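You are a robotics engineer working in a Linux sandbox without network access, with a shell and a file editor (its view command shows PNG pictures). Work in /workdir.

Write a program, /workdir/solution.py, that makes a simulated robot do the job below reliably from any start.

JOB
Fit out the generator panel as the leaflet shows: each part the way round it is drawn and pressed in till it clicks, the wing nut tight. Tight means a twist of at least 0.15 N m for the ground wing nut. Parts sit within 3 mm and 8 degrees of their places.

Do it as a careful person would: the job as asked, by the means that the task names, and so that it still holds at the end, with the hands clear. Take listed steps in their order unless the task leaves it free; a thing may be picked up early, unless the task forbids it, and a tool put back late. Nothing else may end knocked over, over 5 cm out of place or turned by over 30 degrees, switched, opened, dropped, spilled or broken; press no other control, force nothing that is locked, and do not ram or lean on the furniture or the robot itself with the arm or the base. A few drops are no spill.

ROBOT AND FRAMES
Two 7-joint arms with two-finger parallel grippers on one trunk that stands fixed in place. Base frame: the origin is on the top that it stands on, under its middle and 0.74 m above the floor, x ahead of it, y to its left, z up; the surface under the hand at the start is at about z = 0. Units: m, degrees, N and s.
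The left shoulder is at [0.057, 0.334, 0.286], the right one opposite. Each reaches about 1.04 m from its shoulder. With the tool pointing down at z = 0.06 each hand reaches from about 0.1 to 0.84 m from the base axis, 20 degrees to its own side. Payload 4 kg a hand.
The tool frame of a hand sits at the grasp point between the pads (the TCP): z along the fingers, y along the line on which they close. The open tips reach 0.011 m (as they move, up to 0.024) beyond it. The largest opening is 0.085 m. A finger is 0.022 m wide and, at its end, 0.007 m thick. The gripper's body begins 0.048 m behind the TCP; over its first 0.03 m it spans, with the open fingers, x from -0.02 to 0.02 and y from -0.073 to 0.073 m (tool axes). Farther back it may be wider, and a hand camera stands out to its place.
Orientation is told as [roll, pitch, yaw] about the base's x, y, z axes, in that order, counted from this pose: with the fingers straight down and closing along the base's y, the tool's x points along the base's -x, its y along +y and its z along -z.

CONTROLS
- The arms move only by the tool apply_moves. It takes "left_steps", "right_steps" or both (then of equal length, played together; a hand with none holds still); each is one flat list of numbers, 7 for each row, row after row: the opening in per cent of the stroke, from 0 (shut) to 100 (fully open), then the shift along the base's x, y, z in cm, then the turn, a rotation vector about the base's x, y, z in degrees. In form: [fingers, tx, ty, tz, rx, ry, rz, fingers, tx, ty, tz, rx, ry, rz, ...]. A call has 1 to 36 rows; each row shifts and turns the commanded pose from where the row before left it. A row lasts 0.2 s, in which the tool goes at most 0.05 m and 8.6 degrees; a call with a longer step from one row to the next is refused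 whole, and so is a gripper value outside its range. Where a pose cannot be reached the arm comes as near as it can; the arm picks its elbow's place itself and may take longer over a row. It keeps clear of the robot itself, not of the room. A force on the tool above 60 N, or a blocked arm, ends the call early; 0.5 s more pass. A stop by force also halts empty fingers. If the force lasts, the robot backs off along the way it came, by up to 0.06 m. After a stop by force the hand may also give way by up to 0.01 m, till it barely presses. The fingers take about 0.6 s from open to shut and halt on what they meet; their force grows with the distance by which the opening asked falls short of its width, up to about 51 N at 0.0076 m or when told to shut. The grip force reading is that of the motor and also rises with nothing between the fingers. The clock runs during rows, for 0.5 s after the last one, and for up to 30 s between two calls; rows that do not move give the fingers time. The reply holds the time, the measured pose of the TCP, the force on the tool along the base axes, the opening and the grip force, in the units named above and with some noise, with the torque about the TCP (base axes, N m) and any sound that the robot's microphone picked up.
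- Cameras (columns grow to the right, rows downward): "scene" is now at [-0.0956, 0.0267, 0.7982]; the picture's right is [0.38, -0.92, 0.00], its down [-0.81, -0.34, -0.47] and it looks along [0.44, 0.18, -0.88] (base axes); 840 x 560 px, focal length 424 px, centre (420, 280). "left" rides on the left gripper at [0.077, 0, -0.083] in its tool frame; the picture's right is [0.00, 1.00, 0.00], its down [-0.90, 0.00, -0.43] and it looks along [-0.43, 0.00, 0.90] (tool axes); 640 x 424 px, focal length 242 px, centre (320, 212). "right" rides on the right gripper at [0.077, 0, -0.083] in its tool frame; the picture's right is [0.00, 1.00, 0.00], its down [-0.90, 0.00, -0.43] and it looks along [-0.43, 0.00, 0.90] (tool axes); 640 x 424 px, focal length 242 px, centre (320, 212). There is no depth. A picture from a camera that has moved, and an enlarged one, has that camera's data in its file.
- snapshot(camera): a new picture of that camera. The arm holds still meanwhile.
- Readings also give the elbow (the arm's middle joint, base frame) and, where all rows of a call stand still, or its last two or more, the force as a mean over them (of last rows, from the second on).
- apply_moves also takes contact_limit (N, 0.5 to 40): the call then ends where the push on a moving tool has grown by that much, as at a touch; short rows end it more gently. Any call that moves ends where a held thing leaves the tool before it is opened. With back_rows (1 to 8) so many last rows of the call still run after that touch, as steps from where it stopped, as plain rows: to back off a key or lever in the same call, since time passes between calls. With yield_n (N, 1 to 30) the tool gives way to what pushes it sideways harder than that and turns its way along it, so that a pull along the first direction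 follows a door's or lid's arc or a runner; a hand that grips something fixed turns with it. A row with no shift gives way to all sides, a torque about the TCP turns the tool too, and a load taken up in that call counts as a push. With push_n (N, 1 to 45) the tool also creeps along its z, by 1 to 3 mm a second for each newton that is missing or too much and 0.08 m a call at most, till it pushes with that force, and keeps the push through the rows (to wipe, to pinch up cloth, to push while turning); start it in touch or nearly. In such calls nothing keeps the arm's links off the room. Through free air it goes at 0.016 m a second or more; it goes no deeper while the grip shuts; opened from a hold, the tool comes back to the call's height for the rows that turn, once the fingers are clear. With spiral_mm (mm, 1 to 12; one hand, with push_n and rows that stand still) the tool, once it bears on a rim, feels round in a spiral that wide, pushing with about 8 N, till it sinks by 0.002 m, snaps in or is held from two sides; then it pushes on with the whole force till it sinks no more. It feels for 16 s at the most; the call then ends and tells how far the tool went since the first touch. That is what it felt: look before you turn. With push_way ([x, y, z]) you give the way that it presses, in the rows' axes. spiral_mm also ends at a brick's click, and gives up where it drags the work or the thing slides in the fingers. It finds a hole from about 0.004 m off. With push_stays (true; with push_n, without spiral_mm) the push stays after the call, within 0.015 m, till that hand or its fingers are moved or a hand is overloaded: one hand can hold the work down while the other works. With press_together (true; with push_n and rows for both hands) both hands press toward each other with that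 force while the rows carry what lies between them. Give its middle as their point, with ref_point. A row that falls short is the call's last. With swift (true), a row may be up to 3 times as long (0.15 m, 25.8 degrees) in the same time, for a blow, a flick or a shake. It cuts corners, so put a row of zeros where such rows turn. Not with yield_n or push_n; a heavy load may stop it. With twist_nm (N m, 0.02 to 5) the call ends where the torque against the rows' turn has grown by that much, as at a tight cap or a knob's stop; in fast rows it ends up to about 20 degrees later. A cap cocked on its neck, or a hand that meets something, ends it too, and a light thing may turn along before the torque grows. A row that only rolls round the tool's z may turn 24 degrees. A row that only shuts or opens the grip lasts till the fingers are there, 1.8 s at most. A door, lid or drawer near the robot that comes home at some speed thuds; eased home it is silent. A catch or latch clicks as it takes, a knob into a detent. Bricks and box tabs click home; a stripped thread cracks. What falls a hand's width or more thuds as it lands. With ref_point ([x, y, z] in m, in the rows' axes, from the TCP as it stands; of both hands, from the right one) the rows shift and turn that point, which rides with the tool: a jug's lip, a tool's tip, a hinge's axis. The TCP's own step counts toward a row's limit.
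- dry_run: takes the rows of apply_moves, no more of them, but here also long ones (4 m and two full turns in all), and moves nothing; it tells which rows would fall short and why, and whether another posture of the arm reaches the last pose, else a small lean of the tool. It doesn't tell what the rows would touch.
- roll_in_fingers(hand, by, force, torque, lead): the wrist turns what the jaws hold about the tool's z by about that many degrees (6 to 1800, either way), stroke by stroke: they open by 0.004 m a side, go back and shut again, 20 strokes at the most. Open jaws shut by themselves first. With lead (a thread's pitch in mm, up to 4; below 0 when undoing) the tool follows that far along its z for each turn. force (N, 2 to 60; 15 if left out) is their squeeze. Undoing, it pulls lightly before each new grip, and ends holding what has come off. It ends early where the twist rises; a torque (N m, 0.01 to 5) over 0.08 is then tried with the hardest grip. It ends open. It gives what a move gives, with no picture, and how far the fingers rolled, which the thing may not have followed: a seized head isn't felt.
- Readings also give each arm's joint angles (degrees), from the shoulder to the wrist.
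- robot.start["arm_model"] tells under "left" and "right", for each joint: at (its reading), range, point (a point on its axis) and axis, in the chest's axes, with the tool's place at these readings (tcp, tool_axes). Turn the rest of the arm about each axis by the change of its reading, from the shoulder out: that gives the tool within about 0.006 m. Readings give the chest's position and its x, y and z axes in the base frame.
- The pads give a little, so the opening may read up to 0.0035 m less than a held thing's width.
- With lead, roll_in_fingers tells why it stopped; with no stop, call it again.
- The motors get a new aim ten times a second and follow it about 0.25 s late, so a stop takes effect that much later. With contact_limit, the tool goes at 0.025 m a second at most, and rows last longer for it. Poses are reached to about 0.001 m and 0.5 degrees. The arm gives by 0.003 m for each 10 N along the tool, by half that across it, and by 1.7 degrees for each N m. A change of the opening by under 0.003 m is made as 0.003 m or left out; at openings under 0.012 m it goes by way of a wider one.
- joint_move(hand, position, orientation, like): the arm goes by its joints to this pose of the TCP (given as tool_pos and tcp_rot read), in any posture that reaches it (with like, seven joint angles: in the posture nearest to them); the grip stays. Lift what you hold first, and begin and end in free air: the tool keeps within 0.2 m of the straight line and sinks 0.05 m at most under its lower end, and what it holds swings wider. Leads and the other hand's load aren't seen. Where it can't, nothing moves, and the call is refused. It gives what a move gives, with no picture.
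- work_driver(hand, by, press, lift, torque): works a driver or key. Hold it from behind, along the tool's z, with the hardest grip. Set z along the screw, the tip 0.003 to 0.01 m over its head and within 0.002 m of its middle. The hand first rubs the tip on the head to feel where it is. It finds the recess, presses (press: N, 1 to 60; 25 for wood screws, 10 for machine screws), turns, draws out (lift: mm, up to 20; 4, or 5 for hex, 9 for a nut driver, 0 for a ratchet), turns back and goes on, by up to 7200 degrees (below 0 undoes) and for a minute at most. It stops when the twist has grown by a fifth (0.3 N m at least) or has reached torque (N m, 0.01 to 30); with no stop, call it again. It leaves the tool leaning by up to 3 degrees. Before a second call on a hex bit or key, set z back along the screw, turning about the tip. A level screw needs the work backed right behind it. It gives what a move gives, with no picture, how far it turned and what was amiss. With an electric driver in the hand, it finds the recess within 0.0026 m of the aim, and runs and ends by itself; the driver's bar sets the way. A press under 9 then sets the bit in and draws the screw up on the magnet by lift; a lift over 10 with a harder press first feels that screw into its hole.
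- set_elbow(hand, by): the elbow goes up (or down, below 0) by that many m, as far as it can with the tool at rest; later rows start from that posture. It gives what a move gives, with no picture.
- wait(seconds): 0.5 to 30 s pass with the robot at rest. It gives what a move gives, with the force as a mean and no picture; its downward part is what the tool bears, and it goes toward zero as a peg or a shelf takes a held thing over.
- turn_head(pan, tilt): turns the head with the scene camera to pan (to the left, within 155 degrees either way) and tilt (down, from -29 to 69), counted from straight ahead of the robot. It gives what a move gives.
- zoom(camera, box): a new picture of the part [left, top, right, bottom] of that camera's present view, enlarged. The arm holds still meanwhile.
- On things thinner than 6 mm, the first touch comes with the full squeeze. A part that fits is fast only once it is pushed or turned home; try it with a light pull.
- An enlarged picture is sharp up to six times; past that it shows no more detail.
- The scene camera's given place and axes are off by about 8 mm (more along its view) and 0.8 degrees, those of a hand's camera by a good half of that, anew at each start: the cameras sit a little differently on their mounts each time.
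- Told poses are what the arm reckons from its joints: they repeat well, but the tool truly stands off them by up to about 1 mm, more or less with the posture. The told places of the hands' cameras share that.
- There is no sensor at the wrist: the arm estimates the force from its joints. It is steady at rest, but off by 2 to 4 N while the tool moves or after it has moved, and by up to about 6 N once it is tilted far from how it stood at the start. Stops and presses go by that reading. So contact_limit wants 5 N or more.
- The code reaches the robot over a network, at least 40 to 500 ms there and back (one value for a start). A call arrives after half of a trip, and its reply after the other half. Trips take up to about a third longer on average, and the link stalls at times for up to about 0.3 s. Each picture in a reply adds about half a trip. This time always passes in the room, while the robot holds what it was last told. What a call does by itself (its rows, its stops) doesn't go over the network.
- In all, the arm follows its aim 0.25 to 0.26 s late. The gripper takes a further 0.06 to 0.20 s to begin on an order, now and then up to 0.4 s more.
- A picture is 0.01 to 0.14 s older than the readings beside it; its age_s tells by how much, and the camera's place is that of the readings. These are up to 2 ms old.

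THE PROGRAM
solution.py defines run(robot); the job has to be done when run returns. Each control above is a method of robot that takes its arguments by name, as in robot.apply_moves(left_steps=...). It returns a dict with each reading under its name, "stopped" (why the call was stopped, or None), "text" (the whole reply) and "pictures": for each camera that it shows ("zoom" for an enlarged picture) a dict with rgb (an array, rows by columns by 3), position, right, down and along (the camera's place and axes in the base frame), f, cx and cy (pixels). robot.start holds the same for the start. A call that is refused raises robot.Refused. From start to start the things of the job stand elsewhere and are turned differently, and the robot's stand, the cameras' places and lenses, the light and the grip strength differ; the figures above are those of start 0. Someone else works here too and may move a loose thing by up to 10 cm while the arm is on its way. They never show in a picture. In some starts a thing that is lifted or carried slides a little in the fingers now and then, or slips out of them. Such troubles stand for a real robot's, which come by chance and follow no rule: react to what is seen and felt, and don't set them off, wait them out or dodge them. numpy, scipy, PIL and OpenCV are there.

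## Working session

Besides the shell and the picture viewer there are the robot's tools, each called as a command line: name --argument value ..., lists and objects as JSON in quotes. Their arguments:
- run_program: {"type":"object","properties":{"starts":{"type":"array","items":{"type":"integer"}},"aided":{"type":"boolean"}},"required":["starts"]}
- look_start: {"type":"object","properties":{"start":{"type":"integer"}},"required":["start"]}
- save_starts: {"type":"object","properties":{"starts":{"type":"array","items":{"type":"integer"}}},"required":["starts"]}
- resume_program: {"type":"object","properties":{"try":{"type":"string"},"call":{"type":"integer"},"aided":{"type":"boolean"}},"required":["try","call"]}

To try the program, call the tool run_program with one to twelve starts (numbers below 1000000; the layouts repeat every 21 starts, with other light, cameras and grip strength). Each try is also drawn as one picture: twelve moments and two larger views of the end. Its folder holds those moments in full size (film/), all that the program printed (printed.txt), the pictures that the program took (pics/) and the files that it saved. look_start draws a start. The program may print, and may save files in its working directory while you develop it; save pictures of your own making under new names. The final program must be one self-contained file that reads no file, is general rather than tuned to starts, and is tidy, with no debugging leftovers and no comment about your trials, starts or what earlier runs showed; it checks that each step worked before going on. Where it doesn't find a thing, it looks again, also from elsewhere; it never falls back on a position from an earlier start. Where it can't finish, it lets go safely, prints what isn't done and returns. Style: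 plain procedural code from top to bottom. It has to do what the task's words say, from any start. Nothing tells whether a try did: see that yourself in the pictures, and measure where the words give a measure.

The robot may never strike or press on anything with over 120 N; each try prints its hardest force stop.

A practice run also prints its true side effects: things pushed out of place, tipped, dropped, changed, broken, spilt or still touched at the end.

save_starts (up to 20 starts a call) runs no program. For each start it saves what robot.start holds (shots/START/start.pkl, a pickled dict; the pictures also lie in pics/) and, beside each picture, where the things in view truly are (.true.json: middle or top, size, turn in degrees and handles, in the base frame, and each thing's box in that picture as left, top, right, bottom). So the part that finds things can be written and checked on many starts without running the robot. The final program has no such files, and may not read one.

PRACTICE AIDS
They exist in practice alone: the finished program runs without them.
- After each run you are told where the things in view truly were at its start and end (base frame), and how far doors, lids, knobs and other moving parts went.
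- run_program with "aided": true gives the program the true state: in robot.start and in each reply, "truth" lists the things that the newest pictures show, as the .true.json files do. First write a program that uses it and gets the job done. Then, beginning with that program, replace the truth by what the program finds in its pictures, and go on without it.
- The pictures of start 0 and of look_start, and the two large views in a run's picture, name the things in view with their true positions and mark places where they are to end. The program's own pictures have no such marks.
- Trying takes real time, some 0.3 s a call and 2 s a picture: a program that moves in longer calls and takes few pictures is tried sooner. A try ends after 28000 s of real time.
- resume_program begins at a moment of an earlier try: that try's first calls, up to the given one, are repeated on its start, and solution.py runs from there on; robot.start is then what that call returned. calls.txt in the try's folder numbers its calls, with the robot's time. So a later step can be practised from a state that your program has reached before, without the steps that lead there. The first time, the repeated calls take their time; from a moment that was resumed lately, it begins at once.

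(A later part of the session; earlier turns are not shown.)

```bash
cd /workdir/dev; cat src/a_geometry.py src/b_models.py src/c_fit.py
```

```text
"""Fit out the generator panel as its leaflet shows.

The panel, the leaflet and the parts are found by laying models of their shapes over the pictures.
Each part is picked up, stood upright on the table first where need be, measured in the fingers,
set into its place and pressed until it clicks; the wing nut is run down and tightened.

Poses are 4 x 4 matrices in the base frame, in metres.  The models are written in millimetres.
"""
import itertools

import cv2
import numpy as np
from scipy import ndimage
from scipy.optimize import least_squares
from scipy.sparse.csgraph import shortest_path
from scipy.spatial import ConvexHull
from scipy.spatial.transform import Rotation

# ---------------------------------------------------------------- geometry

MM = 0.001
X, Y, Z = np.eye(3)
inverse = np.linalg.inv


def length(v):
    return np.linalg.norm(v, axis=-1)


def unit(v):
    v = np.asarray(v, float)
    return v / np.maximum(length(v), 1e-12)[..., None]


def frame(rotation=np.eye(3), position=(0, 0, 0)):
    pose = np.eye(4)
    pose[:3, :3], pose[:3, 3] = rotation, position
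    return pose


def shift(*position):
    return frame(position=position)


def turn(axis, degrees):
    return frame(Rotation.from_rotvec(unit(axis) * np.radians(degrees)).as_matrix())


def carry(pose, points):
    """The points of a thing, as they lie when it has this pose."""
    return np.asarray(points) @ pose[:3, :3].T + pose[:3, 3]


def nudged(pose, step):
    """The pose after a shift (step[:3]) and a turn (step[3:], radians) along its own axes."""
    return pose @ frame(Rotation.from_rotvec(step[3:]).as_matrix(), step[:3])


def rotation_between(first, second):
    """The rotation vector, in degrees about the base's axes, that takes one pose to the other."""
    return Rotation.from_matrix(second[:3, :3] @ first[:3, :3].T).as_rotvec(degrees=True)


def lean_of(axis):
    """Degrees between an axis and straight up."""
    return np.degrees(np.arccos(np.clip(axis[..., 2], -1, 1)))


# ---------------------------------------------------------------- shapes

def oblong(width, depth, x=0, y=0):
    return np.array([[1, 1], [-1, 1], [-1, -1], [1, -1]]) * [width / 2, depth / 2] + [x, y]


def circle(diameter, x=0, y=0, corners=32):
    angles = (np.arange(corners) + 0.5) * 2 * np.pi / corners
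    return np.c_[np.cos(angles), np.sin(angles)] * diameter / 2 + [x, y]


def layer(outline, z):
    return np.c_[outline, np.broadcast_to(z, len(outline))]


def solid(colour, *layers):
    """A convex piece: its corners, its face planes, and its edges with the normals beside them."""
    corners = np.vstack(layers) * MM
    hull = ConvexHull(corners)
    edges = []
    for face, plane, beside in zip(hull.simplices, hull.equations, hull.neighbors):
        for k, other in enumerate(hull.equations[beside]):
            if plane[:3] @ other[:3] < 0.99999 and tuple(plane) < tuple(other):
                edges.append([*corners[np.delete(face, k)], plane[:3], other[:3], plane[:3] + other[:3]])
    return dict(colour=colour, corners=corners, edges=edges, planes=np.unique(hull.equations.round(6), axis=0))


def block(colour, width, depth, low, high, bevel):
    return solid(colour, *[layer(oblong(width - 2 * bevel, depth - 2 * bevel), z) for z in (low, high)],
                 *[layer(outline, z) for z in (low + bevel, high - bevel)
                   for outline in (oblong(width, depth - 2 * bevel), oblong(width - 2 * bevel, depth))])


def drum(colour, diameter, low, high, bevel, x=0, y=0):
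    return solid(colour, *[layer(circle(diameter - 2 * bevel, x, y), z) for z in (low, high)],
                 *[layer(circle(diameter, x, y), z) for z in (low + bevel, high - bevel)])


def mark(colour, outline, z):
    """Something flat that is printed on a top face, or the mouth of a bore."""
    corners = layer(outline, z + 0.1) * MM
    return dict(colour=colour, corners=corners, planes=None,
                edges=[[a, b, Z, -Z, np.cross(b - a, Z)] for a, b in zip(corners, np.roll(corners, -1, axis=0))])


def wrapping(corners):
    """A convex piece with few faces that encloses these points."""
    ways = [way for way in itertools.product((-1, 0, 1), repeat=3) if way[2]]
    ways = unit(np.vstack([ways, carry(turn(Z, 11.25), layer(circle(2, corners=16), 0))]))
    return dict(corners=corners, planes=np.c_[ways, -(corners @ ways.T).max(0)])


def placed(piece, pose=np.eye(4), margin=0.0):
    """A convex piece as it stands in the room, grown by the margin."""
    corners = carry(pose, piece["corners"])
    middle = (corners.min(0) + corners.max(0)) / 2
    return dict(planes=piece["planes"] @ inverse(pose) - [0, 0, 0, margin], middle=middle,
                radius=1.2 * length(corners - middle).max() + 2 * margin)


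def model(pieces, spacing=1.2 * MM):
    """Gather pieces, and set points along all their edges for the pictures to be searched at."""
    rows = []
    for index, piece in enumerate(pieces):
        darker = (piece["colour"] == "dark") - (piece["colour"] == "pale")
        for a, b, first, second, outward in piece["edges"]:
            count = max(1, int(length(b - a) / spacing))
            rows += [[*(a + (b - a) * (k + 0.5) / count), *unit(b - a), *first, *second, *unit(outward),
                      length(b - a) / count, darker, index] for k in range(count)]
    rows = np.array(rows)
    corners = np.vstack([piece["corners"] for piece in pieces])
    return dict(pieces=pieces, points=rows[:, 0:3], along=rows[:, 3:6], first=rows[:, 6:9], second=rows[:, 9:12],
                outward=rows[:, 12:15], span=rows[:, 15], darker=rows[:, 16], owner=rows[:, 17].astype(int),
                corners=corners, middle=(corners.min(0) + corners.max(0)) / 2, half=np.ptp(corners, axis=0) / 2)


# ---------------------------------------------------------------- the things of the job
# A part's origin is the middle of the face that it sits on once it is fitted, and its axes are then
# the panel's: x to the reader's right, y away from the reader, z up.

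def section(size, grown=0):
    return (circle if len(size) == 1 else oblong)(*(np.array(size) + grown))


def shank(size, depth):
    """The dark body that goes through the plate, with its lead-in."""
    lead = 2.2 if len(size) == 1 else 3
    return solid("dark", layer(section(size), 1), layer(section(size), lead - depth), layer(section(size, -3), -depth))


def near_rim(hole):
    """A hole's rim, to be looked for only on the side where the wall under it does not show."""
    piece = mark("dark", hole, -0.1)
    return dict(piece, edges=[[a, b, Z, -unit(outward) - 0.1 * Z, outward] for a, b, _, _, outward in piece["edges"]])


def curved_slot(bearing):
    angles = np.radians(bearing + np.linspace(-24.2, 24.2, 5))
    ways = np.c_[np.cos(angles), np.sin(angles)]
    return np.vstack([13.8 * ways, 10.85 * ways[::-1]])


def wing(side):
    profile = [(5.5, 2), (14, 5.7), (17, 13), (15, 17), (9, 17), (5.5, 9.3)]
    return solid("warm", *[np.array([[side * x, y, z] for x, z in profile]) for y in (-1.7, 1.7)])


def grounded(pose, corners):
    """The pose raised or lowered until the lowest of these corners is at height zero."""
    return shift(0, 0, -carry(pose, corners)[:, 2].min()) @ pose


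def resting_poses(pieces, alike):
    """The ways in which a part can lie still on a level top, upright first, each at height zero."""
    solids = [piece["corners"] for piece in pieces if piece["planes"] is not None]
    centre = np.average([piece.mean(0) for piece in solids], axis=0, weights=[ConvexHull(piece).volume for piece in solids])
    corners = np.vstack(solids)
    planes = ConvexHull(corners).equations
    bearings = range(0, 360 // alike, 90) if alike else [0]
    downs = [carry(turn(Z, bearing) @ turn(Y, -lean), -Z) for lean in (0, 90, 155, 180) for bearing in bearings]
    poses = []
    for down, off in itertools.product(downs, (1.5, -1.5)):
        for _ in range(6):  # roll on to the face that lies under the centre of weight
            down = planes[(-(planes @ [*centre + off * MM * Z, 1]) / np.maximum(planes[:, :3] @ down, 1e-6)).argmin(), :3]
        if all(pose[2, :3] @ down > -0.99 for pose in poses):
            poses.append(grounded(frame(Rotation.align_vectors([-Z], [down])[0].as_matrix()), corners))
    return poses


def leaning_poses(flange, alike):
    """Ways in which a fallen part may hang in a hole or lean on something, with its flange just over height zero."""
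    bearings = range(0, 360 // alike, 30) if alike else [0]
    poses = [np.eye(4), *[turn(turn(Z, bearing)[:3, 0], lean) for lean in (15, 30, 45, 60) for bearing in bearings]]
    return [shift(0, 0, 3 * MM) @ grounded(pose, flange) for pose in poses]


def kind(pieces, body, alike, knob=(0, 0), reversible=False):
    """A kind of part.  Its first piece is the flange, by which it is held.

    body is the size of what goes through the plate, alike how often it looks the same in a full turn
    (0: always), knob the size of a control on it that the fingers must not press."""
    shape = model(pieces)
    flange, rests = pieces[0]["corners"], resting_poses(pieces, alike)
    return dict(shape, body=body, alike=alike, knob=np.array(knob) * MM, round=len(flange) > 32,
                rests=[rest for rest in rests if not reversible or lean_of(rest[:3, 2]) < 100],
                leans=leaning_poses(flange, alike), hull=wrapping(shape["corners"]), width=np.ptp(flange, axis=0)[:2],
                height=flange[:, 2].max(), depth=-shape["corners"][:, 2].min())


def pilot_light(colour):
    return kind([drum(colour, 22, 0, 13, 1), shank([16], 12)], [16], 0)


KINDS = {
    "ground collar": kind([drum("warm", 18, 0, 9, 0.6), mark("any", circle(8.6), 9)], [], 0, reversible=True),
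    "ground wing nut": kind([drum("warm", 17, 0, 9, 1), wing(1), wing(-1), mark("any", circle(6.7), 9)], [], 2),
    "hour meter": kind([block("any", 50, 28, 0, 11.2, 1.3), shank([44, 22], 20),
                        mark("pale", oblong(41.7, 12, 0, 3.35), 11.3), mark("warm", oblong(41.7, 4.6, 0, -7.5), 11.3)],
                       [44, 22], 1),
    "volt meter": kind([block("dark", 48, 48, 0, 11.2, 1.25), shank([42, 42], 23.8),
                        mark("pale", oblong(40.2, 29.6, 0, 5.25), 11.2)], [42, 42], 1),
    "engine switch": kind([block("dark", 28, 34, 0, 9, 1.25), shank([22, 28], 18),
                           solid("warm", layer(oblong(18, 24), 9), layer(oblong(18, 24), [17, 17, 11, 11]))],
                          [22, 28], 1, knob=(18, 24)),
    "green pilot light": pilot_light("green"),
    "orange pilot light": pilot_light("warm"),
    "square outlet": kind([block("pale", 40, 40, 0, 11.2, 1.25), shank([34, 34], 21.7),
                           mark("dark", oblong(2.7, 10.4, -6.4, 4.3), 11.2), mark("dark", oblong(2.7, 8.5, 6.4, 4.3), 11.2),
                           mark("dark", circle(7.6, 0, -7.85), 11.2)], [34, 34], 1),
    "reset breaker": kind([block("dark", 22, 34, 0, 11, 1.3), shank([16, 28], 18), drum("pale", 11, 9, 17, 1.2)],
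                          [16, 28], 2, knob=(11, 11)),
    "round outlet": kind([drum("blue", 50, 0, 12.3, 1.2), shank([44], 24.9), mark("pale", circle(40.8), 12.3),
                          *[mark("dark", curved_slot(bearing), 12.3) for bearing in (90, 210, 330)]], [44], 3),
    "accessory port": kind([drum("any", 31, 0, 11, 0.5), shank([25], 22), mark("any", circle(21.4), 10.9)], [25], 0),
    "dust cap": kind([solid("dark", layer(circle(27), 0), layer(circle(27), 8.5), layer(circle(24), 10)), shank([18], 8)],
                     [], 0),
}

COLLAR, NUT = "ground collar", "ground wing nut"
BARE_METAL = (COLLAR, NUT, "accessory port")  # these mirror what is round them, so less of their outline shows

# The leaflet's steps in their order: the part, and its seat from the middle of the plate's top (mm).
STEPS = [
    ("ground collar", (153.8, 36, 3)),
    ("ground wing nut", (153.8, 36, 12)),
    ("hour meter", (-20, 36, 0)),
    ("volt meter", (-95, 36, 0)),
    ("engine switch", (-160, 36, 0)),
    ("green pilot light", (42, 36, 0)),
    ("orange pilot light", (89, 36, 0)),
    ("square outlet", (-155, -36, 0)),
    ("square outlet", (-90, -36, 0)),
    ("reset breaker", (-35, -36, 0)),
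    ("reset breaker", (89, -36, 0)),
    ("round outlet", (27, -36, 0)),
    ("accessory port", (148, -36, 0)),
    ("dust cap", (148, -36, 11)),
]
PLATE_HEIGHT, STUD_HEIGHT, THREAD_PITCH = 42 * MM, 23 * MM, 1.25 * MM
FINGER_TIGHT = 0.45  # N m: the 0.15 that the job asks for, and room for the error of the arm's reading

HOLES = [section(KINDS[name]["body"], 0.8) + seat[:2] for name, seat in STEPS if KINDS[name]["body"]]
PLATE = model([mark("any", oblong(380, 160), -0.1), *[mark("dark", hole, -0.1) for hole in HOLES]], 2.5 * MM)
RIMS = model([near_rim(hole) for hole in HOLES])
FIXTURE = [solid("any", *[layer(oblong(400, 170), z) for z in (-42, -4)], layer(oblong(380, 160), -1)),
           solid("any", *[layer(oblong(430, 170), z) for z in (-42, -35)]),
           solid("any", *[layer(oblong(420, 94), z) for z in (-42, -28)]),
           drum("any", 7, 0, 23, 1, *STEPS[0][1][:2])]

# The leaflet is a card that stands like a tent; its origin is the middle of its foot.
LEAFLET = solid("pale", *[np.array([[x, 0, 0], [x, 146, 263], [x, 195, 0]]) for x in (-210, 210)])
LEAFLET_CORNERS = np.array([[210, 0, 0], [210, 146, 263], [-210, 146, 263], [-210, 0, 0]]) * MM
LEAFLET_FACE = model([dict(colour="pale", corners=LEAFLET_CORNERS, planes=None,
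                           edges=[[a, b, -Y, Y, (a + b) / 2 - LEAFLET_CORNERS.mean(0)]
                                  for a, b in zip(LEAFLET_CORNERS, np.roll(LEAFLET_CORNERS, -1, axis=0))])], 5 * MM)

# ---------------------------------------------------------------- laying a model over a picture

def project(view, points):
    local = (np.asarray(points) - view["pose"][:3, 3]) @ view["pose"][:3, :3]
    return local[..., :2] / np.maximum(local[..., 2:], 1e-3) * view["f"] + view["centre"]


def point_under(view, pixels, height):
    """Where the rays through pixels come down to this height."""
    slopes = (np.asarray(pixels) - view["centre"]) / view["f"]
    rays = slopes @ view["pose"][:3, :2].T + view["pose"][:3, 2]
    return view["pose"][:3, 3] + rays * (height - view["pose"][2, 3]) / np.minimum(rays[..., 2:], -1e-3)


def in_picture(view, points, border=0):
    pixels = project(view, points)
    return ((pixels > border) & (pixels < np.array(view["image"].shape[1::-1]) - border)).all(-1)


def pixel_size(view, point):
    return np.maximum((point - view["pose"][:3, 3]) @ view["pose"][:3, 2], 0.02) / view["f"]


def sample(image, pixels):
    """The image's values at an array (rows x columns x 2) of places."""
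    return cv2.remap(image, (pixels - 0.5).astype(np.float32), None, cv2.INTER_LINEAR, borderMode=cv2.BORDER_REPLICATE)


def hidden_by(planes, eye, points):
    """Which points a convex piece hides from the eye."""
    outside = points @ planes[:, :3].T + planes[:, 3] + 0.05 * MM
    rate = unit(eye - points) @ planes[:, :3].T
    crossing = -outside / np.where(np.abs(rate) < 1e-9, 1e-9, rate)
    enter = np.where(rate <= -1e-9, crossing, 0).max(1)
    leave = np.minimum(np.where(rate > -1e-9, crossing, np.inf).min(1), length(eye - points))
    return leave > np.maximum(enter, 0)


def screened(screens, eye, points):
    """Which points any of these placed pieces hides from the eye."""
    hidden = np.zeros(len(points), bool)
    ways = unit(points - eye)
    for screen in screens:
        near = length(np.cross(ways, screen["middle"] - eye)) < screen["radius"]
        hidden[near] |= hidden_by(screen["planes"], eye, points[near])
    return hidden


def outline_points(shape, pose, view, screens=()):
    """Indices of the model's edge points that show as an outline or a marking in this view."""
    eye = carry(inverse(pose), view["pose"][:3, 3])
    sight = eye - shape["points"]
    chosen = np.flatnonzero(((sight * shape["first"]).sum(1) > 0) != ((sight * shape["second"]).sum(1) > 0))
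    for index, piece in enumerate(shape["pieces"]):
        if piece["planes"] is not None:
            chosen = chosen[(shape["owner"][chosen] == index) | ~hidden_by(piece["planes"], eye, shape["points"][chosen])]
    points = carry(pose, shape["points"][chosen])
    return chosen[in_picture(view, points, 4) & ~screened(screens, view["pose"][:3, 3], points)]


def seen_spans(shape, pose, view, chosen):
    """The length of outline that each of these points stands for, as foreshortened in the view."""
    sight = unit(carry(inverse(pose), view["pose"][:3, 3]) - shape["points"][chosen])
    return shape["span"][chosen] * length(np.cross(sight, shape["along"][chosen]))


def edge_profiles(shape, pose, view, chosen, reach):
    """Search the picture across each outline point, from reach pixels inside to as far outside.

    Returns the points' pixels, the outward directions, how clear an edge (0 to 1) lies at each
    step, and where exactly it lies."""
    points = carry(pose, shape["points"][chosen])
    pixels = project(view, points)
    along, outward = (unit(project(view, points + 0.1 * MM * shape[way][chosen] @ pose[:3, :3].T) - pixels)
                      for way in ("along", "outward"))
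    across = along[:, ::-1] * [1, -1]
    across *= np.where((across * outward).sum(1) < 0, -1, 1)[:, None]
    steps = np.arange(-reach - 2, reach + 3)
    line = pixels[:, None] + steps[:, None] * across[:, None]
    profile = sum(sample(view["image"], line + side * along[:, None]) for side in (-2, -1, 0, 1, 2)) / 5
    change = profile[:, 2:] - profile[:, :-2]
    slope = length(change)
    before, peak, after = slope[:, :-2], slope[:, 1:-1], slope[:, 2:]
    contrast = peak / np.sqrt(profile[:, 2:-2].mean(2) + 20)
    clear = np.where((peak >= before) & (peak > after), contrast ** 2 / (contrast ** 2 + 1), 0)
    clear *= 0.8 + 0.2 * np.minimum(contrast / 6, 1)
    clear[shape["darker"][chosen, None] * change[:, 1:-1].sum(2) < 0] *= 0.2
    exactly = steps[2:-2] + np.clip(0.5 * (before - after) / np.minimum(before - 2 * peak + after, -1e-3), -0.5, 0.5)
    return pixels, across, clear, exactly


def find_edges(shape, pose, view, chosen, slack):
    """The picture's edge next to each outline point: its place, its normal and how clear and near it is."""
    pixels, across, clear, exactly = edge_profiles(shape, pose, view, chosen, int(3 * slack))
    worth = clear * np.exp(-0.5 * (exactly / slack) ** 2)
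    best = np.arange(len(chosen)), worth.argmax(1)
    return pixels + exactly[best][:, None] * across, across, worth[best]


def outline_slopes(view, pivot, step, points, across):
    """How far each outline point moves outward in the picture for each of the six ways to nudge the pivot."""
    moved = [project(view, carry(nudged(pivot, step + one), points)) for one in [np.zeros(6), *1e-6 * np.eye(6)]]
    return ((moved[1:] - moved[0]) * across).sum(2).T * 1e6


def likeliest_step(clear, slopes, weights, centre, freedom, slack):
    """Try many steps at once and breed from the best: the step that lays most outline on clear edges."""
    random = np.random.default_rng(0)
    reach = clear.shape[1] // 2
    steps = np.vstack([np.zeros(6), centre + random.normal(size=(1500, 6)) * freedom])
    for width in np.geomspace(max(reach / 8, slack), slack, 5):
        taps = np.arange(-int(2 * width), int(2 * width) + 1)
        near = ndimage.grey_dilation(clear, structure=-0.25 * (taps[None] / width) ** 2)
        near[:, [0, -1]] = 0
        columns = np.clip(steps @ slopes.T + reach + 0.5, 0, 2 * reach).astype(int)
        worth = near[np.arange(len(near)), columns] @ weights - 0.01 * (((steps - centre) / freedom) ** 2).sum(1)
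        best = steps[np.argsort(-worth)[:40]]
        spread = inverse(slopes.T @ (slopes * weights[:, None]) / (0.6 * width) ** 2 + np.diag(4 / freedom ** 2))
        steps = np.vstack([best, np.repeat(best, 20, axis=0) + random.normal(size=(800, 6)) @ np.linalg.cholesky(spread).T])
    return best[0]


def fit(shape, pose, view, freedom, axes=np.eye(3), screens=()):
    """Move a model until its outline lies on the picture's edges.

    freedom tells how far off the pose may be along (mm) and about (degrees) the given axes.
    Returns the pose and the share of the outline that was met."""
    pivot = frame(axes, carry(pose, shape["middle"]))
    relative = inverse(pivot) @ pose
    freedom = np.maximum(freedom, 1e-3) * np.repeat([MM, np.radians(1)], 3)
    slack = max(1.0, 0.25 * MM / pixel_size(view, pivot[:3, 3]))
    step, met = np.zeros(6), 0.0
    for stage in range(7):
        chosen = outline_points(shape, pose, view, screens)
        if len(chosen) < 8:
            return pose, 0.0
        if stage < 2:
            chosen = chosen[::1 + len(chosen) // 250]
        found, across, worth = find_edges(shape, pose, view, chosen, slack)
        points = carry(relative, shape["points"][chosen])
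        slopes = outline_slopes(view, pivot, step, points, across)
        weights = seen_spans(shape, pose, view, chosen)
        weights /= weights.sum()
        met = worth @ weights
        if stage < 2:
            reach = int(np.clip(2.5 * np.percentile(length(slopes * freedom), 80), 3 * slack, 80))
            clear = edge_profiles(shape, pose, view, chosen, reach)[2]
            step = step + likeliest_step(clear, slopes, weights, -step, freedom, slack)
        elif stage < 6:
            miss = ((project(view, carry(pose, shape["points"][chosen])) - found) * across).sum(1)
            weights *= 60 * worth / slack ** 2
            step = step + np.linalg.solve(slopes.T @ (slopes * weights[:, None]) + np.diag(1 / freedom ** 2),
                                          -slopes.T @ (weights * miss) - step / freedom ** 2)
        pose = nudged(pivot, step) @ relative
    return pose, met
```

```bash
cd /workdir/dev; cat src/d_room.py src/e_arms.py src/f_plan.py
```

```text
# ---------------------------------------------------------------- finding the panel, the wall and the leaflet

def view_of(picture, correction):
    axes = Rotation.from_matrix(np.c_[picture["right"], picture["down"], picture["along"]]).as_matrix()
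    told = frame(axes, picture["position"])
    return dict(told=told, pose=nudged(told, correction), f=picture["f"], centre=np.array([picture["cx"], picture["cy"]]),
                image=cv2.GaussianBlur(np.asarray(picture["rgb"], np.float32), (0, 0), 0.7))


def level_grid(middle, reach, step, height):
    x, y = np.meshgrid(*[np.arange(-reach, reach, step) + at for at in middle[:2]])
    return np.stack([x, y, np.full_like(x, height)], -1)


def yellowness(colours):
    return np.clip((colours[..., 1] - colours[..., 2]) / (colours.sum(-1) + 20) * 4, 0, 1)


def find_panel(view):
    """The pose of the middle of the plate's top, and the share of its outline that the view bears out."""
    step = 5 * MM
    grid = level_grid([0.2, 0], 1.0, step, PLATE_HEIGHT)
    yellow = yellowness(sample(view["image"], project(view, grid))) * in_picture(view, grid)
    matches = []
    for yaw in range(0, 180, 4):
        local = np.abs(carry(turn(Z, -yaw), level_grid([0, 0], 52 * step, step, 0)))[..., :2] / MM
        plate, beside = (local < [190, 80]).all(-1), (local < [250, 125]).all(-1) & (local > [215, 90]).any(-1)
        match = cv2.filter2D(yellow.astype(np.float32), -1, np.float32(plate / plate.sum() - beside / beside.sum()))
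        matches.append((match.max(), yaw, grid.reshape(-1, 3)[match.argmax()]))
    _, yaw, middle = max(matches, key=lambda match: match[0])
    fits = [fit(PLATE, shift(*middle) @ turn(Z, yaw + half) @ shift(along * MM, 0, 0), view, [10, 8, 6, 1, 1, 2])
            for half in (0, 180) for along in (-30, 0, 30)]
    pose, met = max(fits, key=lambda found: found[1])
    return levelled(pose, PLATE_HEIGHT), met


def levelled(pose, height):
    return shift(*pose[:2, 3], height) @ turn(Z, np.degrees(np.arctan2(pose[1, 0], pose[0, 0])))


def find_leaflet(view, panel):
    """The pose of the middle of the leaflet's foot, and the share of its outline that the view bears out."""
    white = np.log(view["image"].min(2) + 10)
    points, outward = LEAFLET_FACE["points"][::4], LEAFLET_FACE["outward"][::4]
    places = level_grid([0, 0.35], 0.4, 8 * MM, 0)[20:70].reshape(-1, 1, 3)
    matches = []
    for yaw in range(-24, 25, 3):
        inside, outside = (carry(levelled(panel, 0), places + carry(turn(Z, yaw), points + side * outward))
                           for side in (-7 * MM, 10 * MM))
        paler = sample(white, project(view, inside)) - sample(white, project(view, outside))
        match = (np.clip(paler, -0.2, 0.4) * in_picture(view, outside)).mean(1)
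        matches.append((match.max(), levelled(panel, 0) @ shift(*places[match.argmax(), 0]) @ turn(Z, yaw)))
    fits = [fit(LEAFLET_FACE, pose, view, [8, 8, 4, 0.5, 0.5, 2]) for _, pose in sorted(matches, key=lambda m: -m[0])[:3]]
    pose, met = max(fits, key=lambda found: found[1])
    return levelled(pose, 0), met


def find_wall(view, panel, leaflet):
    """How far behind the panel's middle the grey table meets the wooden wall, or None if that doesn't show."""
    grid = level_grid([0, 0.5], 0.8, 5 * MM, 0)[100:]
    points = carry(levelled(panel, 0), grid)
    hidden = screened([placed(LEAFLET, leaflet, 15 * MM)], view["pose"][:3, 3], points.reshape(-1, 3))
    seen = in_picture(view, points) & ~hidden.reshape(grid.shape[:2])
    wooden = yellowness(sample(view["image"], project(view, points))) > 0.35
    rise = ndimage.uniform_filter1d(((wooden[6:] * 1.0 - wooden[:-6]) * (seen[6:] & seen[:-6])).sum(1), 5)
    rows = np.flatnonzero((rise > max(15, 0.4 * rise.max())) & (rise == ndimage.maximum_filter1d(rise, 11)))
    return grid[rows[0] + 3, 0, 1] if len(rows) else None


def adjust_cameras(sightings, panel):
    """The panel's pose and each camera's error on its mount, from where the plate's rims showed in several views.

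    In each view the camera may also stand a little off, as an arm does from its readings."""
    cameras = ("scene", *HANDS)
    doubt = np.array([[6, 6, 12, 10, 10, 10], [3, 3, 5, 6, 6, 6], [3, 3, 5, 6, 6, 6]]) * MM

    def unpack(values):
        return panel @ shift(*values[:2], 0) @ turn(Z, np.degrees(values[2])), dict(zip(cameras, values[3:21].reshape(3, 6)))

    def misses(values):
        pose, errors = unpack(values)
        rows = [values[3:21] / doubt.ravel(), values[21:] / (0.4 * MM)]
        for (camera, told, points, rays), offset in zip(sightings, values[21:].reshape(-1, 3)):
            expected = unit(carry(inverse(shift(*offset) @ nudged(told, errors[camera])) @ pose, points))
            rows += [(expected - rays).ravel() / 0.001]
        return np.concatenate(rows)
    return unpack(least_squares(misses, np.zeros(21 + 3 * len(sightings)), x_scale=MM, loss="soft_l1", f_scale=2).x)


# ---------------------------------------------------------------- the arms and the room that they need

HANDS = ("left", "right")
POINTING_DOWN = np.diag([-1.0, 1, -1])
UPPER_ARM, FOREARM, WRIST_TO_TOOL = 0.4208, 0.3144, 0.3095
JOINT_SIGNS = {"left": np.array([-1, 1, 1, 1, 1, 1, 1]), "right": np.array([1, 1, -1, 1, -1, 1, -1])}
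SWIVELS = np.radians(np.arange(-84, 85, 12))
WIDEST = 85 * MM
CAMERA_MOUNT = frame(Rotation.from_matrix(np.c_[Y, [-0.9026, 0, -0.4305], [-0.4305, 0, 0.9026]]).as_matrix(),
                     [0.077, 0, -0.083])
MAST = [drum("any", 94, 0, 80, 1), solid("any", *[layer(oblong(200, 56, -22), z) for z in (75, 110)]),
        solid("any", layer(circle(36, corners=8), 100), layer(circle(90, -140, corners=8), 720)),
        solid("any", *[layer(circle(240, -150, corners=8), z) for z in (700, 900)])]


def arm_of(start, hand):
    """One arm's joint axes in the base frame, as they stand at the start's readings."""
    told = start["arm_model"][hand]
    chest = np.array(start["chest position"])
    points = np.array(told["point"]) + chest
    limits = np.array(told["range"], float)
    limits[4] = -120, 120  # so that the wrist is never turned right over
    return dict(at=np.array(told["at"]), limits=limits, points=points, axes=unit(told["axis"]),
                shoulder=np.array([*points[0, :2], points[1, 2]]), signs=JOINT_SIGNS[hand],
                tool=frame(Rotation.from_matrix(np.transpose(told["tool_axes"])).as_matrix(), told["tcp"] + chest))


def forward(arm, joints):
    """The tool's poses for rows of joint angles, with the places and axes of the joints."""
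    pose = np.tile(np.eye(4), (len(joints), 1, 1))
    places, axes = [], []
    for point, axis, angles in zip(arm["points"], arm["axes"], np.radians(joints - arm["at"]).T):
        places.append(pose[:, :3, :3] @ point + pose[:, :3, 3])
        axes.append(pose[:, :3, :3] @ axis)
        link = np.tile(np.eye(4), (len(joints), 1, 1))
        link[:, :3, :3] = Rotation.from_rotvec(angles[:, None] * axis).as_matrix()
        link[:, :3, 3] = point - link[:, :3, :3] @ point
        pose = pose @ link
    return pose @ arm["tool"], np.stack(places, 1), np.stack(axes, 1)


def ball_joint(rotations):
    return np.stack([np.arctan2(rotations[..., 1, 2], rotations[..., 0, 2]), np.arccos(np.clip(rotations[..., 2, 2], -1, 1)),
                     np.arctan2(rotations[..., 2, 1], -rotations[..., 2, 0])], -1)


def postures(arm, tools):
    """For each tool pose, joint angles for every swivel of the elbow and either bend of the wrist.

    The arm is taken to have a ball joint at its shoulder and its wrist.  Returns the angles, the
    elbows' places and how many degrees each posture has to spare (below zero where it can't be had)."""
    wrists = tools[:, None, :3, 3] - WRIST_TO_TOOL * tools[:, None, :3, 2]
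    span = length(wrists - arm["shoulder"])[..., None]
    line = (wrists - arm["shoulder"]) / span
    along = np.minimum((UPPER_ARM ** 2 - FOREARM ** 2 + span ** 2) / (2 * span), UPPER_ARM - 1e-4)
    up = unit(Z - line * line[..., 2:])
    aside = np.cos(SWIVELS)[:, None] * up + np.sin(SWIVELS)[:, None] * np.cross(line, up)
    elbows = arm["shoulder"] + along * line + np.sqrt(UPPER_ARM ** 2 - along ** 2) * aside
    upper, lower = unit(elbows - arm["shoulder"]), unit(wrists - elbows)
    hinge = unit(np.cross(upper, lower))
    upper_axes, lower_axes = (np.stack([np.cross(hinge, link), hinge, link], -1) for link in (upper, lower))
    bend = np.arccos(np.clip((upper * lower).sum(-1, keepdims=True), -1, 1))
    wrist = ball_joint(lower_axes.swapaxes(-1, -2) @ tools[:, None, :3, :3] * [-1, -1, 1])
    joints = np.concatenate([np.concatenate([ball_joint(upper_axes), bend, way], -1)
                             for way in (wrist, wrist * [1, -1, 1] + [np.pi, 0, np.pi])], 1)
    joints = (np.degrees(joints) * arm["signs"] + 180) % 360 - 180
    spare = np.minimum(joints - arm["limits"][:, 0], arm["limits"][:, 1] - joints) - [8, 0, 8, 0, 8, 0, 8]
    spare = np.minimum(spare.min(-1), np.minimum(joints[..., 3] - 16, np.abs(joints[..., 5]) - 6))
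    return joints, np.tile(elbows, (1, 2, 1)), np.where(span[..., 0] < UPPER_ARM + FOREARM, spare, -1)


def exact_joints(arm, tool, joints):
    """The joint angles nearest to the given ones that put the real arm's tool at this pose."""
    for _ in range(4):
        (reached,), (places,), (axes,) = forward(arm, joints[None])
        slopes = np.hstack([np.cross(axes, reached[:3, 3] - places), axes]).T
        miss = np.r_[tool[:3, 3] - reached[:3, 3], np.radians(rotation_between(reached, tool))]
        joints = joints + np.degrees(slopes.T @ np.linalg.solve(slopes @ slopes.T + 1e-5 * np.eye(6), miss))
    return joints


def tip_reach(gap):
    """How far the fingertips stand beyond the tool's origin at this opening."""
    return np.interp(gap, [0, 0.0206, 0.0427, 0.064, 0.085], [0.024, 0.0243, 0.0222, 0.0183, 0.0111])


def hand_balls(gap):
    """Balls (x, y, z, radius) in the tool's frame that make up the hand; the pads are marked by their corners."""
    inner, tip = gap / 2 / MM, tip_reach(gap) / MM
    knuckle = np.array([57 + inner / 6, -63 - inner / 2])
    ankle = np.array([inner + 24, tip - 52])
    balls = [[0, y, -68, 23] for y in (-20, 20)] + [[0, 0, z, 44] for z in (-105, -135, -170, -205, -240, -275)]
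    balls += [[83, 0, -98, 22], [62, 0, -154, 22], [-42, 0, -100, 24], [0, 0, -310, 58]]
    for side in (1, -1):
        balls += [[x * 11, side * (inner + out), tip - back, 0] for x in (-1, 0, 1) for out, back in ((0, 0), (7, 0), (7, 14))]
        balls += [[x * 8, side * (inner + 14), tip - back, 0] for x in (-1, 1) for back in (7, 18, 30)]
        balls += [[x * 7, side * y, z, 12] for x in (-1, 1)
                  for y, z in ((inner + 11, tip - 43), ankle, (ankle + knuckle) / 2, knuckle)]
        balls += [[62, side * 28, -154, 22]]
    return np.array(balls) * MM


def link_balls(shoulder, elbows, wrists):
    """Balls along the upper arm and the forearm."""
    shares = np.linspace(0.25, 1, 6)[:, None]
    elbows, wrists = elbows[..., None, :], wrists[..., None, :]
    middles = np.concatenate([shoulder + shares * (elbows - shoulder), elbows + (shares - 0.1) * (wrists - elbows)], -2)
    return np.concatenate([middles, np.full_like(middles[..., :1], 0.06)], -1)


def carry_balls(tools, balls):
    middles = balls[:, :3] @ tools[:, :3, :3].swapaxes(1, 2) + tools[:, None, :3, 3]
    return np.concatenate([middles, np.broadcast_to(balls[:, 3:], (*middles.shape[:2], 1))], -1)


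def limb(first, last, radius):
    """A placed piece round the line between two points."""
    pose = frame(Rotation.align_vectors([last - first], [Z])[0].as_matrix(), first)
    return placed(wrapping(np.outer([0, length(last - first)], Z)), pose, radius)


def column(arm, margin):
    return limb(arm["shoulder"] * [1, 1, 0], arm["shoulder"], 48 * MM + margin)


def arm_pieces(arm, joints, margin):
    """Placed pieces round an arm's links and the body of its hand."""
    (tool,), (places,), _ = forward(arm, np.array([joints]))
    return [limb(arm["shoulder"], places[3], 56 * MM + margin), limb(places[3], places[5], 52 * MM + margin),
            limb(places[5], carry(tool, [0, 0, -0.11]), 48 * MM + margin)]


def hand_piece(tool, margin):
    return placed(wrapping(np.array([[x * side, y, z] for side in (-0.65, 1) for x, z in ((20, 25), (105, -100), (85, -175))
                                     for y in (-75, 75)]) * MM), tool, margin)


def furniture(cell, margin):
    """What stands on the table besides the parts and the arms."""
    return [placed(LEAFLET, cell["leaflet"], 4 * margin), *[placed(piece, cell["panel"], margin) for piece in FIXTURE],
            *[placed(piece, margin=3 * margin) for piece in MAST]]


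def part_pieces(cell, margin, without=None):
    return [placed(KINDS[part["name"]]["hull"], part["pose"], margin) for part in cell["parts"]
            if part is not without and part["state"] != "held"]


def standing_things(cell, without=None):
    return [*furniture(cell, 1 * MM), *part_pieces(cell, 0, without), *[column(arm, 0) for arm in cell["arms"].values()]]


def barriers_for(cell, hand, without=None, headroom=0.0):
    """All that an arm has to keep off while the other one is parked; its own column comes first.

    The table's back corners count as taken, as other things are kept there, and so does the room
    behind the head's mast, round which no arm is to reach."""
    other, table, wall = other_hand(hand), levelled(cell["panel"], 0), cell["wall"] / MM
    room = [(oblong(4000, 4000), -200, headroom / MM), (oblong(4000, 1000, 0, wall + 500), 0, 2000),
            *[(oblong(600, 240, x, wall - 120), 0, 215) for x in (-810, 810)]]
    parked = cell["parked"].get(other, joints_of(cell, other))
    return [column(cell["arms"][hand], 10 * MM), column(cell["arms"][other], 10 * MM),
            *[placed(solid("any", layer(outline, low), layer(outline, high)), table) for outline, low, high in room],
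            *arm_pieces(cell["arms"][other], parked, 15 * MM),
            hand_piece(forward(cell["arms"][other], np.array([parked]))[0][0], 15 * MM),
            placed(solid("any", *[layer(oblong(700, 20, -450), z) for z in (0, 1000)])),
            *furniture(cell, cell["doubt"]), *part_pieces(cell, 1 * MM, without)]


def gaps_to(barriers, balls):
    """The least gap between each barrier and each row of balls; 4 cm stands for anything more."""
    flat = balls.reshape(-1, 4)
    gaps = np.full((len(barriers), len(flat)), 0.04, np.float32)
    middles, radii = np.float32(flat[:, :3]), np.float32(flat[:, 3])
    squares = (middles ** 2).sum(1)
    for gap, barrier in zip(gaps, barriers):
        middle, planes = np.float32(barrier["middle"]), np.float32(barrier["planes"])
        near = squares - 2 * middles @ middle + middle @ middle < (barrier["radius"] + radii + 0.04) ** 2
        gap[near] = np.minimum((planes[:, :3] @ middles[near].T + planes[:, 3:]).max(0) - radii[near], 0.04)
    return gaps.reshape(len(barriers), *balls.shape[:-1]).min(-1)


def way_costs(cell, hand, way, balls, barriers):
    """How awkward it is to take the tool along each of several ways, and the best joints to begin each with.

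    way is a list of stations, each an array with one tool pose for each way.  The cost is infinite
    where the arm can't follow or where something would be touched, and higher near a way that failed."""
    arm = cell["arms"][hand]
    costs, starts = np.full(len(way[0]), np.inf), np.zeros((len(way[0]), 7))
    joints, elbows, spare = (np.array(values) for values in zip(*[postures(arm, tools) for tools in way]))
    spare = np.where(np.abs(np.diff(joints, axis=0)).max((0, 3), initial=0) < 55, spare.min(0), -1)
    left = np.flatnonzero(spare.max(1) > 0)
    if len(left):
        gaps = np.min([gaps_to(barriers, carry_balls(tools[left], balls)) for tools in way], axis=0)
        costs[left] = np.where(gaps.min(0) > 0, 1.5 * np.exp(-np.maximum(gaps, 0) / (6 * MM)).sum(0), np.inf)
    which, posture = np.nonzero((spare > 0) & np.isfinite(costs)[:, None])
    if len(which):
        wrists = [tools[which, :3, 3] - WRIST_TO_TOOL * tools[which, :3, 2] for tools in way]
        links = [link_balls(arm["shoulder"], elbows[end, which, posture], wrists[end]) for end in (0, -1)]
        gaps = gaps_to(barriers[1:], np.hstack(links)).min(0)
        each = np.full(spare.shape, np.inf)
        each[which, posture] = np.where(gaps > 0, 3 * np.exp(-spare[which, posture] / 10) + 4 * (1 - gaps / 0.04) ** 2, np.inf)
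        each += np.tile(SWIVELS ** 2, 2) + (joints[0, ..., 6] / 150) ** 2 + np.abs(joints[0, ..., 4]) / 120
        for failed in cell["failed"][hand]:
            costs += 8 * np.exp(-(((way[0] - failed) / [0.6, 0.6, 0.6, 0.06]) ** 2).sum((1, 2)))
        costs, starts = costs + each.min(1), joints[0, np.arange(len(each)), each.argmin(1)]
    else:
        costs[:] = np.inf
    return costs, starts


def from_above(tools, rise):
    """The stations of a straight way down to these tool poses."""
    return [shift(0, 0, share * rise) @ tools for share in (1, 0.6, 0.3, 0)]


def arm_gaps(arm, joints, balls, barriers):
    """The least gap between each barrier and the hand or the links, for rows of joint angles."""
    tools, places, _ = forward(arm, joints)
    return np.minimum(gaps_to(barriers, carry_balls(tools, balls)),
                      gaps_to([barriers[1], *barriers[1:]], link_balls(arm["shoulder"], places[:, 3], places[:, 5])))


def swing_is_clear(arm, first, last, balls, barriers):
    """Whether the arm can go by its joints between two postures, with more room the farther it is from both."""
    joints = np.linspace(first, last, int(np.abs(last - first).max() / 2.5) + 3)
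    track = forward(arm, joints)[0][:, :3, 3]
    if length(track - np.linspace(track[0], track[-1], len(track))).max() > 0.16 \
            or track[:, 2].min() < track[[0, -1], 2].min() - 0.035:
        return False
    gaps = arm_gaps(arm, joints, balls, barriers)
    needed = np.minimum(*[gaps[:, [end]] - 4 * MM + 0.1 * length(track - track[end]) for end in (0, -1)])
    return (gaps > np.minimum(needed, 0.02)).all()


def folded(arm, bearings):
    """Postures with the hand drawn up high, close to the shoulder."""
    return np.array([[bearing, 0, 0, 80, 0, 100, 0] for bearing in bearings], float) * arm["signs"]


def road_map(arm, start, goal, known, balls, barriers, seed):
    """Free postures round the way between two others, which come first, and the effort of each likely leg."""
    random = np.random.default_rng(seed)
    shares = np.clip(random.uniform(-0.2, 1.2, (300, 1)), 0, 1)
    stops = start + shares * (goal - start) + random.uniform(0, 1, (300, 1)) * random.normal(
        [0, -20, 0, 0, 0, 0, 0], [30, 15, 15, 20, 15, 20, 25], (300, 7))
    raised = [exact_joints(arm, shift(0, 0, rise) @ forward(arm, end[None])[0][0], end)
              for end in (start, goal) for rise in (0.06, 0.13, 0.22)]
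    stops = np.vstack([raised, folded(arm, range(-160, 161, 40)), stops])
    stops = np.clip(stops, arm["limits"][:, 0] + [6, 6, 6, 15, 6, 6, 6], arm["limits"][:, 1] - 6)
    free = (arm_gaps(arm, stops, balls, barriers).min(0) > 0.025) & (np.abs(stops[:, 5]) > 8)
    stops = np.vstack([start, goal, *known, stops[free][:70]])
    halfway = ((stops[:, None] + stops) / 2).reshape(-1, 7)
    places = forward(arm, stops)[0][:, :3, 3]
    likely = length(forward(arm, halfway)[0][:, :3, 3] - ((places[:, None] + places) / 2).reshape(-1, 3)) < 0.16
    likely[likely] = arm_gaps(arm, halfway[likely], balls, barriers).min(0) > -5 * MM
    effort = length((stops[:, None] - stops) * [1, 1, 1, 1, 0.6, 0.6, 0.4]) + 30
    return stops, np.where(likely.reshape(effort.shape), effort, np.inf)


def find_route(cell, hand, goal, balls, barriers, attempt):
    """Postures by which the arm gets to the goal's joints, or None.  Each attempt goes another way."""
    arm, start = cell["arms"][hand], joints_of(cell, hand)
    if attempt == 0 and swing_is_clear(arm, start, goal, balls, barriers):
        return goal[None]
    stops, effort = road_map(arm, start, goal, cell["trail"][hand][-8:] if attempt % 2 else [], balls, barriers, attempt)
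    effort[0, 1] = np.inf
    checked = set()
    for _ in range(600):
        before = shortest_path(effort, method="D", indices=0, return_predecessors=True)[1]
        route = [1]
        while route[0] > 0:
            route.insert(0, before[route[0]])
        if route[0] < 0:
            break
        for leg in zip(route, route[1:]):
            if leg not in checked and not swing_is_clear(arm, *stops[list(leg)], balls, barriers):
                effort[leg] = effort[leg[::-1]] = np.inf
                break
            checked.add(leg)
        else:
            return stops[route[1:]]
    return None


# ---------------------------------------------------------------- moving

def ask(cell, control, **arguments):
    """Call one of the robot's controls and keep its readings and what it heard."""
    reply = getattr(cell["robot"], control)(**arguments)
    cell["readings"].update(reply)
    cell["heard"] += str(reply.get("heard") or "")
    return reply


def other_hand(hand):
    return HANDS[hand == HANDS[0]]


def joints_of(cell, hand):
    return np.array(cell["readings"][f"{hand}_joint angles"])


def gap_of(cell, hand):
    return cell["readings"][f"{hand}_finger_gap"]


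def tool_of(cell, hand):
    rotation = Rotation.from_euler("xyz", cell["readings"][f"{hand}_tcp_rot"], degrees=True)
    return frame(rotation.as_matrix() @ POINTING_DOWN, cell["readings"][f"{hand}_tool_pos"])


def play(cell, hand, rows, **options):
    """Run rows of shifts (m) and turns (degrees) with the hand's opening as last set."""
    opening = np.clip(100 * cell["openings"][hand] / WIDEST, 0, 100)
    steps = [float(value) for row in rows for value in (opening, *np.multiply(row, [100, 100, 100, 1, 1, 1]))]
    return ask(cell, "apply_moves", **{f"{hand}_steps": steps}, **options)


def still(count):
    return np.zeros((count, 6))


def set_fingers(cell, hand, gap):
    cell["openings"][hand] = gap
    play(cell, hand, still(1))


def glide(cell, hand, target, pace=20 * MM, **options):
    """Take the tool straight to a pose, at so much a row.  Tells whether nothing stopped it."""
    tool = tool_of(cell, hand)
    way = np.r_[target[:3, 3] - tool[:3, 3], rotation_between(tool, target)]
    count = int(np.clip(np.ceil(max(length(way[:3]) / pace, length(way[3:]) / 5)), 1, 36))
    return not play(cell, hand, [way / count] * count, **options)["stopped"]


def rise_to(cell, hand, target):
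    """Take the tool up to a pose, also if something slips from the fingers on the way."""
    return glide(cell, hand, target) or glide(cell, hand, target)


def lift(cell, hand, height):
    return rise_to(cell, hand, shift(0, 0, height) @ tool_of(cell, hand))


def loaded_hand(cell, hand):
    """The balls of the hand as it is now, with what it holds."""
    balls = hand_balls(gap_of(cell, hand))
    for part in cell["parts"]:
        if part["state"] == "held" and part["hand"] == hand:
            shape = KINDS[part["name"]]
            corners = shape["middle"] + shape["half"] * np.array(list(itertools.product((-1, 0, 1), repeat=3)))
            balls = np.vstack([balls, np.c_[carry(part["in_hand"], corners), np.zeros(27)]])
    return balls


def swing(cell, hand, goal):
    """Take the arm by its joints, well above the table, to the goal.  Tells whether it got there."""
    barriers = barriers_for(cell, hand, headroom=45 * MM)
    for attempt in range(4):
        route = find_route(cell, hand, goal, loaded_hand(cell, hand), barriers, attempt)
        if route is None:
            continue
        try:
            for joints, tool in zip(route, forward(cell["arms"][hand], route)[0]):
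                cell["trail"][hand].append(joints_of(cell, hand))
                angles = Rotation.from_matrix(tool[:3, :3] @ POINTING_DOWN).as_euler("xyz", degrees=True)
                if ask(cell, "joint_move", hand=hand, position=tool[:3, 3].tolist(), orientation=angles.tolist(),
                       like=joints.tolist())["stopped"]:
                    return False
            return True
        except cell["robot"].Refused:
            continue
    return False


def park(cell, hand):
    """Fold an arm up, away from the work, unless it is so already."""
    arm = cell["arms"][hand]
    if hand in cell["parked"]:
        places = forward(arm, np.array([cell["parked"][hand], joints_of(cell, hand)]))[1]
        if length(places[0] - places[1]).max() < 0.05 or swing(cell, hand, cell["parked"][hand]):
            return True
    joints = folded(arm, range(-160, 161, 10))
    tools = forward(arm, joints)[0]
    apart = np.minimum(length(tools[:, :2, 3] - cell["panel"][:2, 3]), 0.62) + np.minimum(
        length(tools[:, :2, 3] - cell["arms"][other_hand(hand)]["shoulder"][:2]), 0.8)
    room = arm_gaps(arm, joints, hand_balls(WIDEST), barriers_for(cell, hand)).min(0)
    stretch = np.cumsum(room < 0.025)
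    handy = stretch == stretch[np.where(room < 0.025, np.inf, length(tools[:, :3, 3] - cell["panel"][:3, 3])).argmin()]
    worth = apart - np.abs(joints[:, 0] - joints_of(cell, hand)[0]) / 1500 + 30 * room + handy
    for choice in joints[np.argsort(-worth)[:12:3]]:
        if swing(cell, hand, choice):
            cell["parked"][hand] = choice
            return True
    return False


def travel(cell, hand, tool, joints):
    """Park the other arm, then take this one's tool to a pose in about the given posture."""
    if park(cell, other_hand(hand)) and swing(cell, hand, exact_joints(cell["arms"][hand], tool, joints)):
        return True
    cell["failed"][hand].append(tool)
    return False
```

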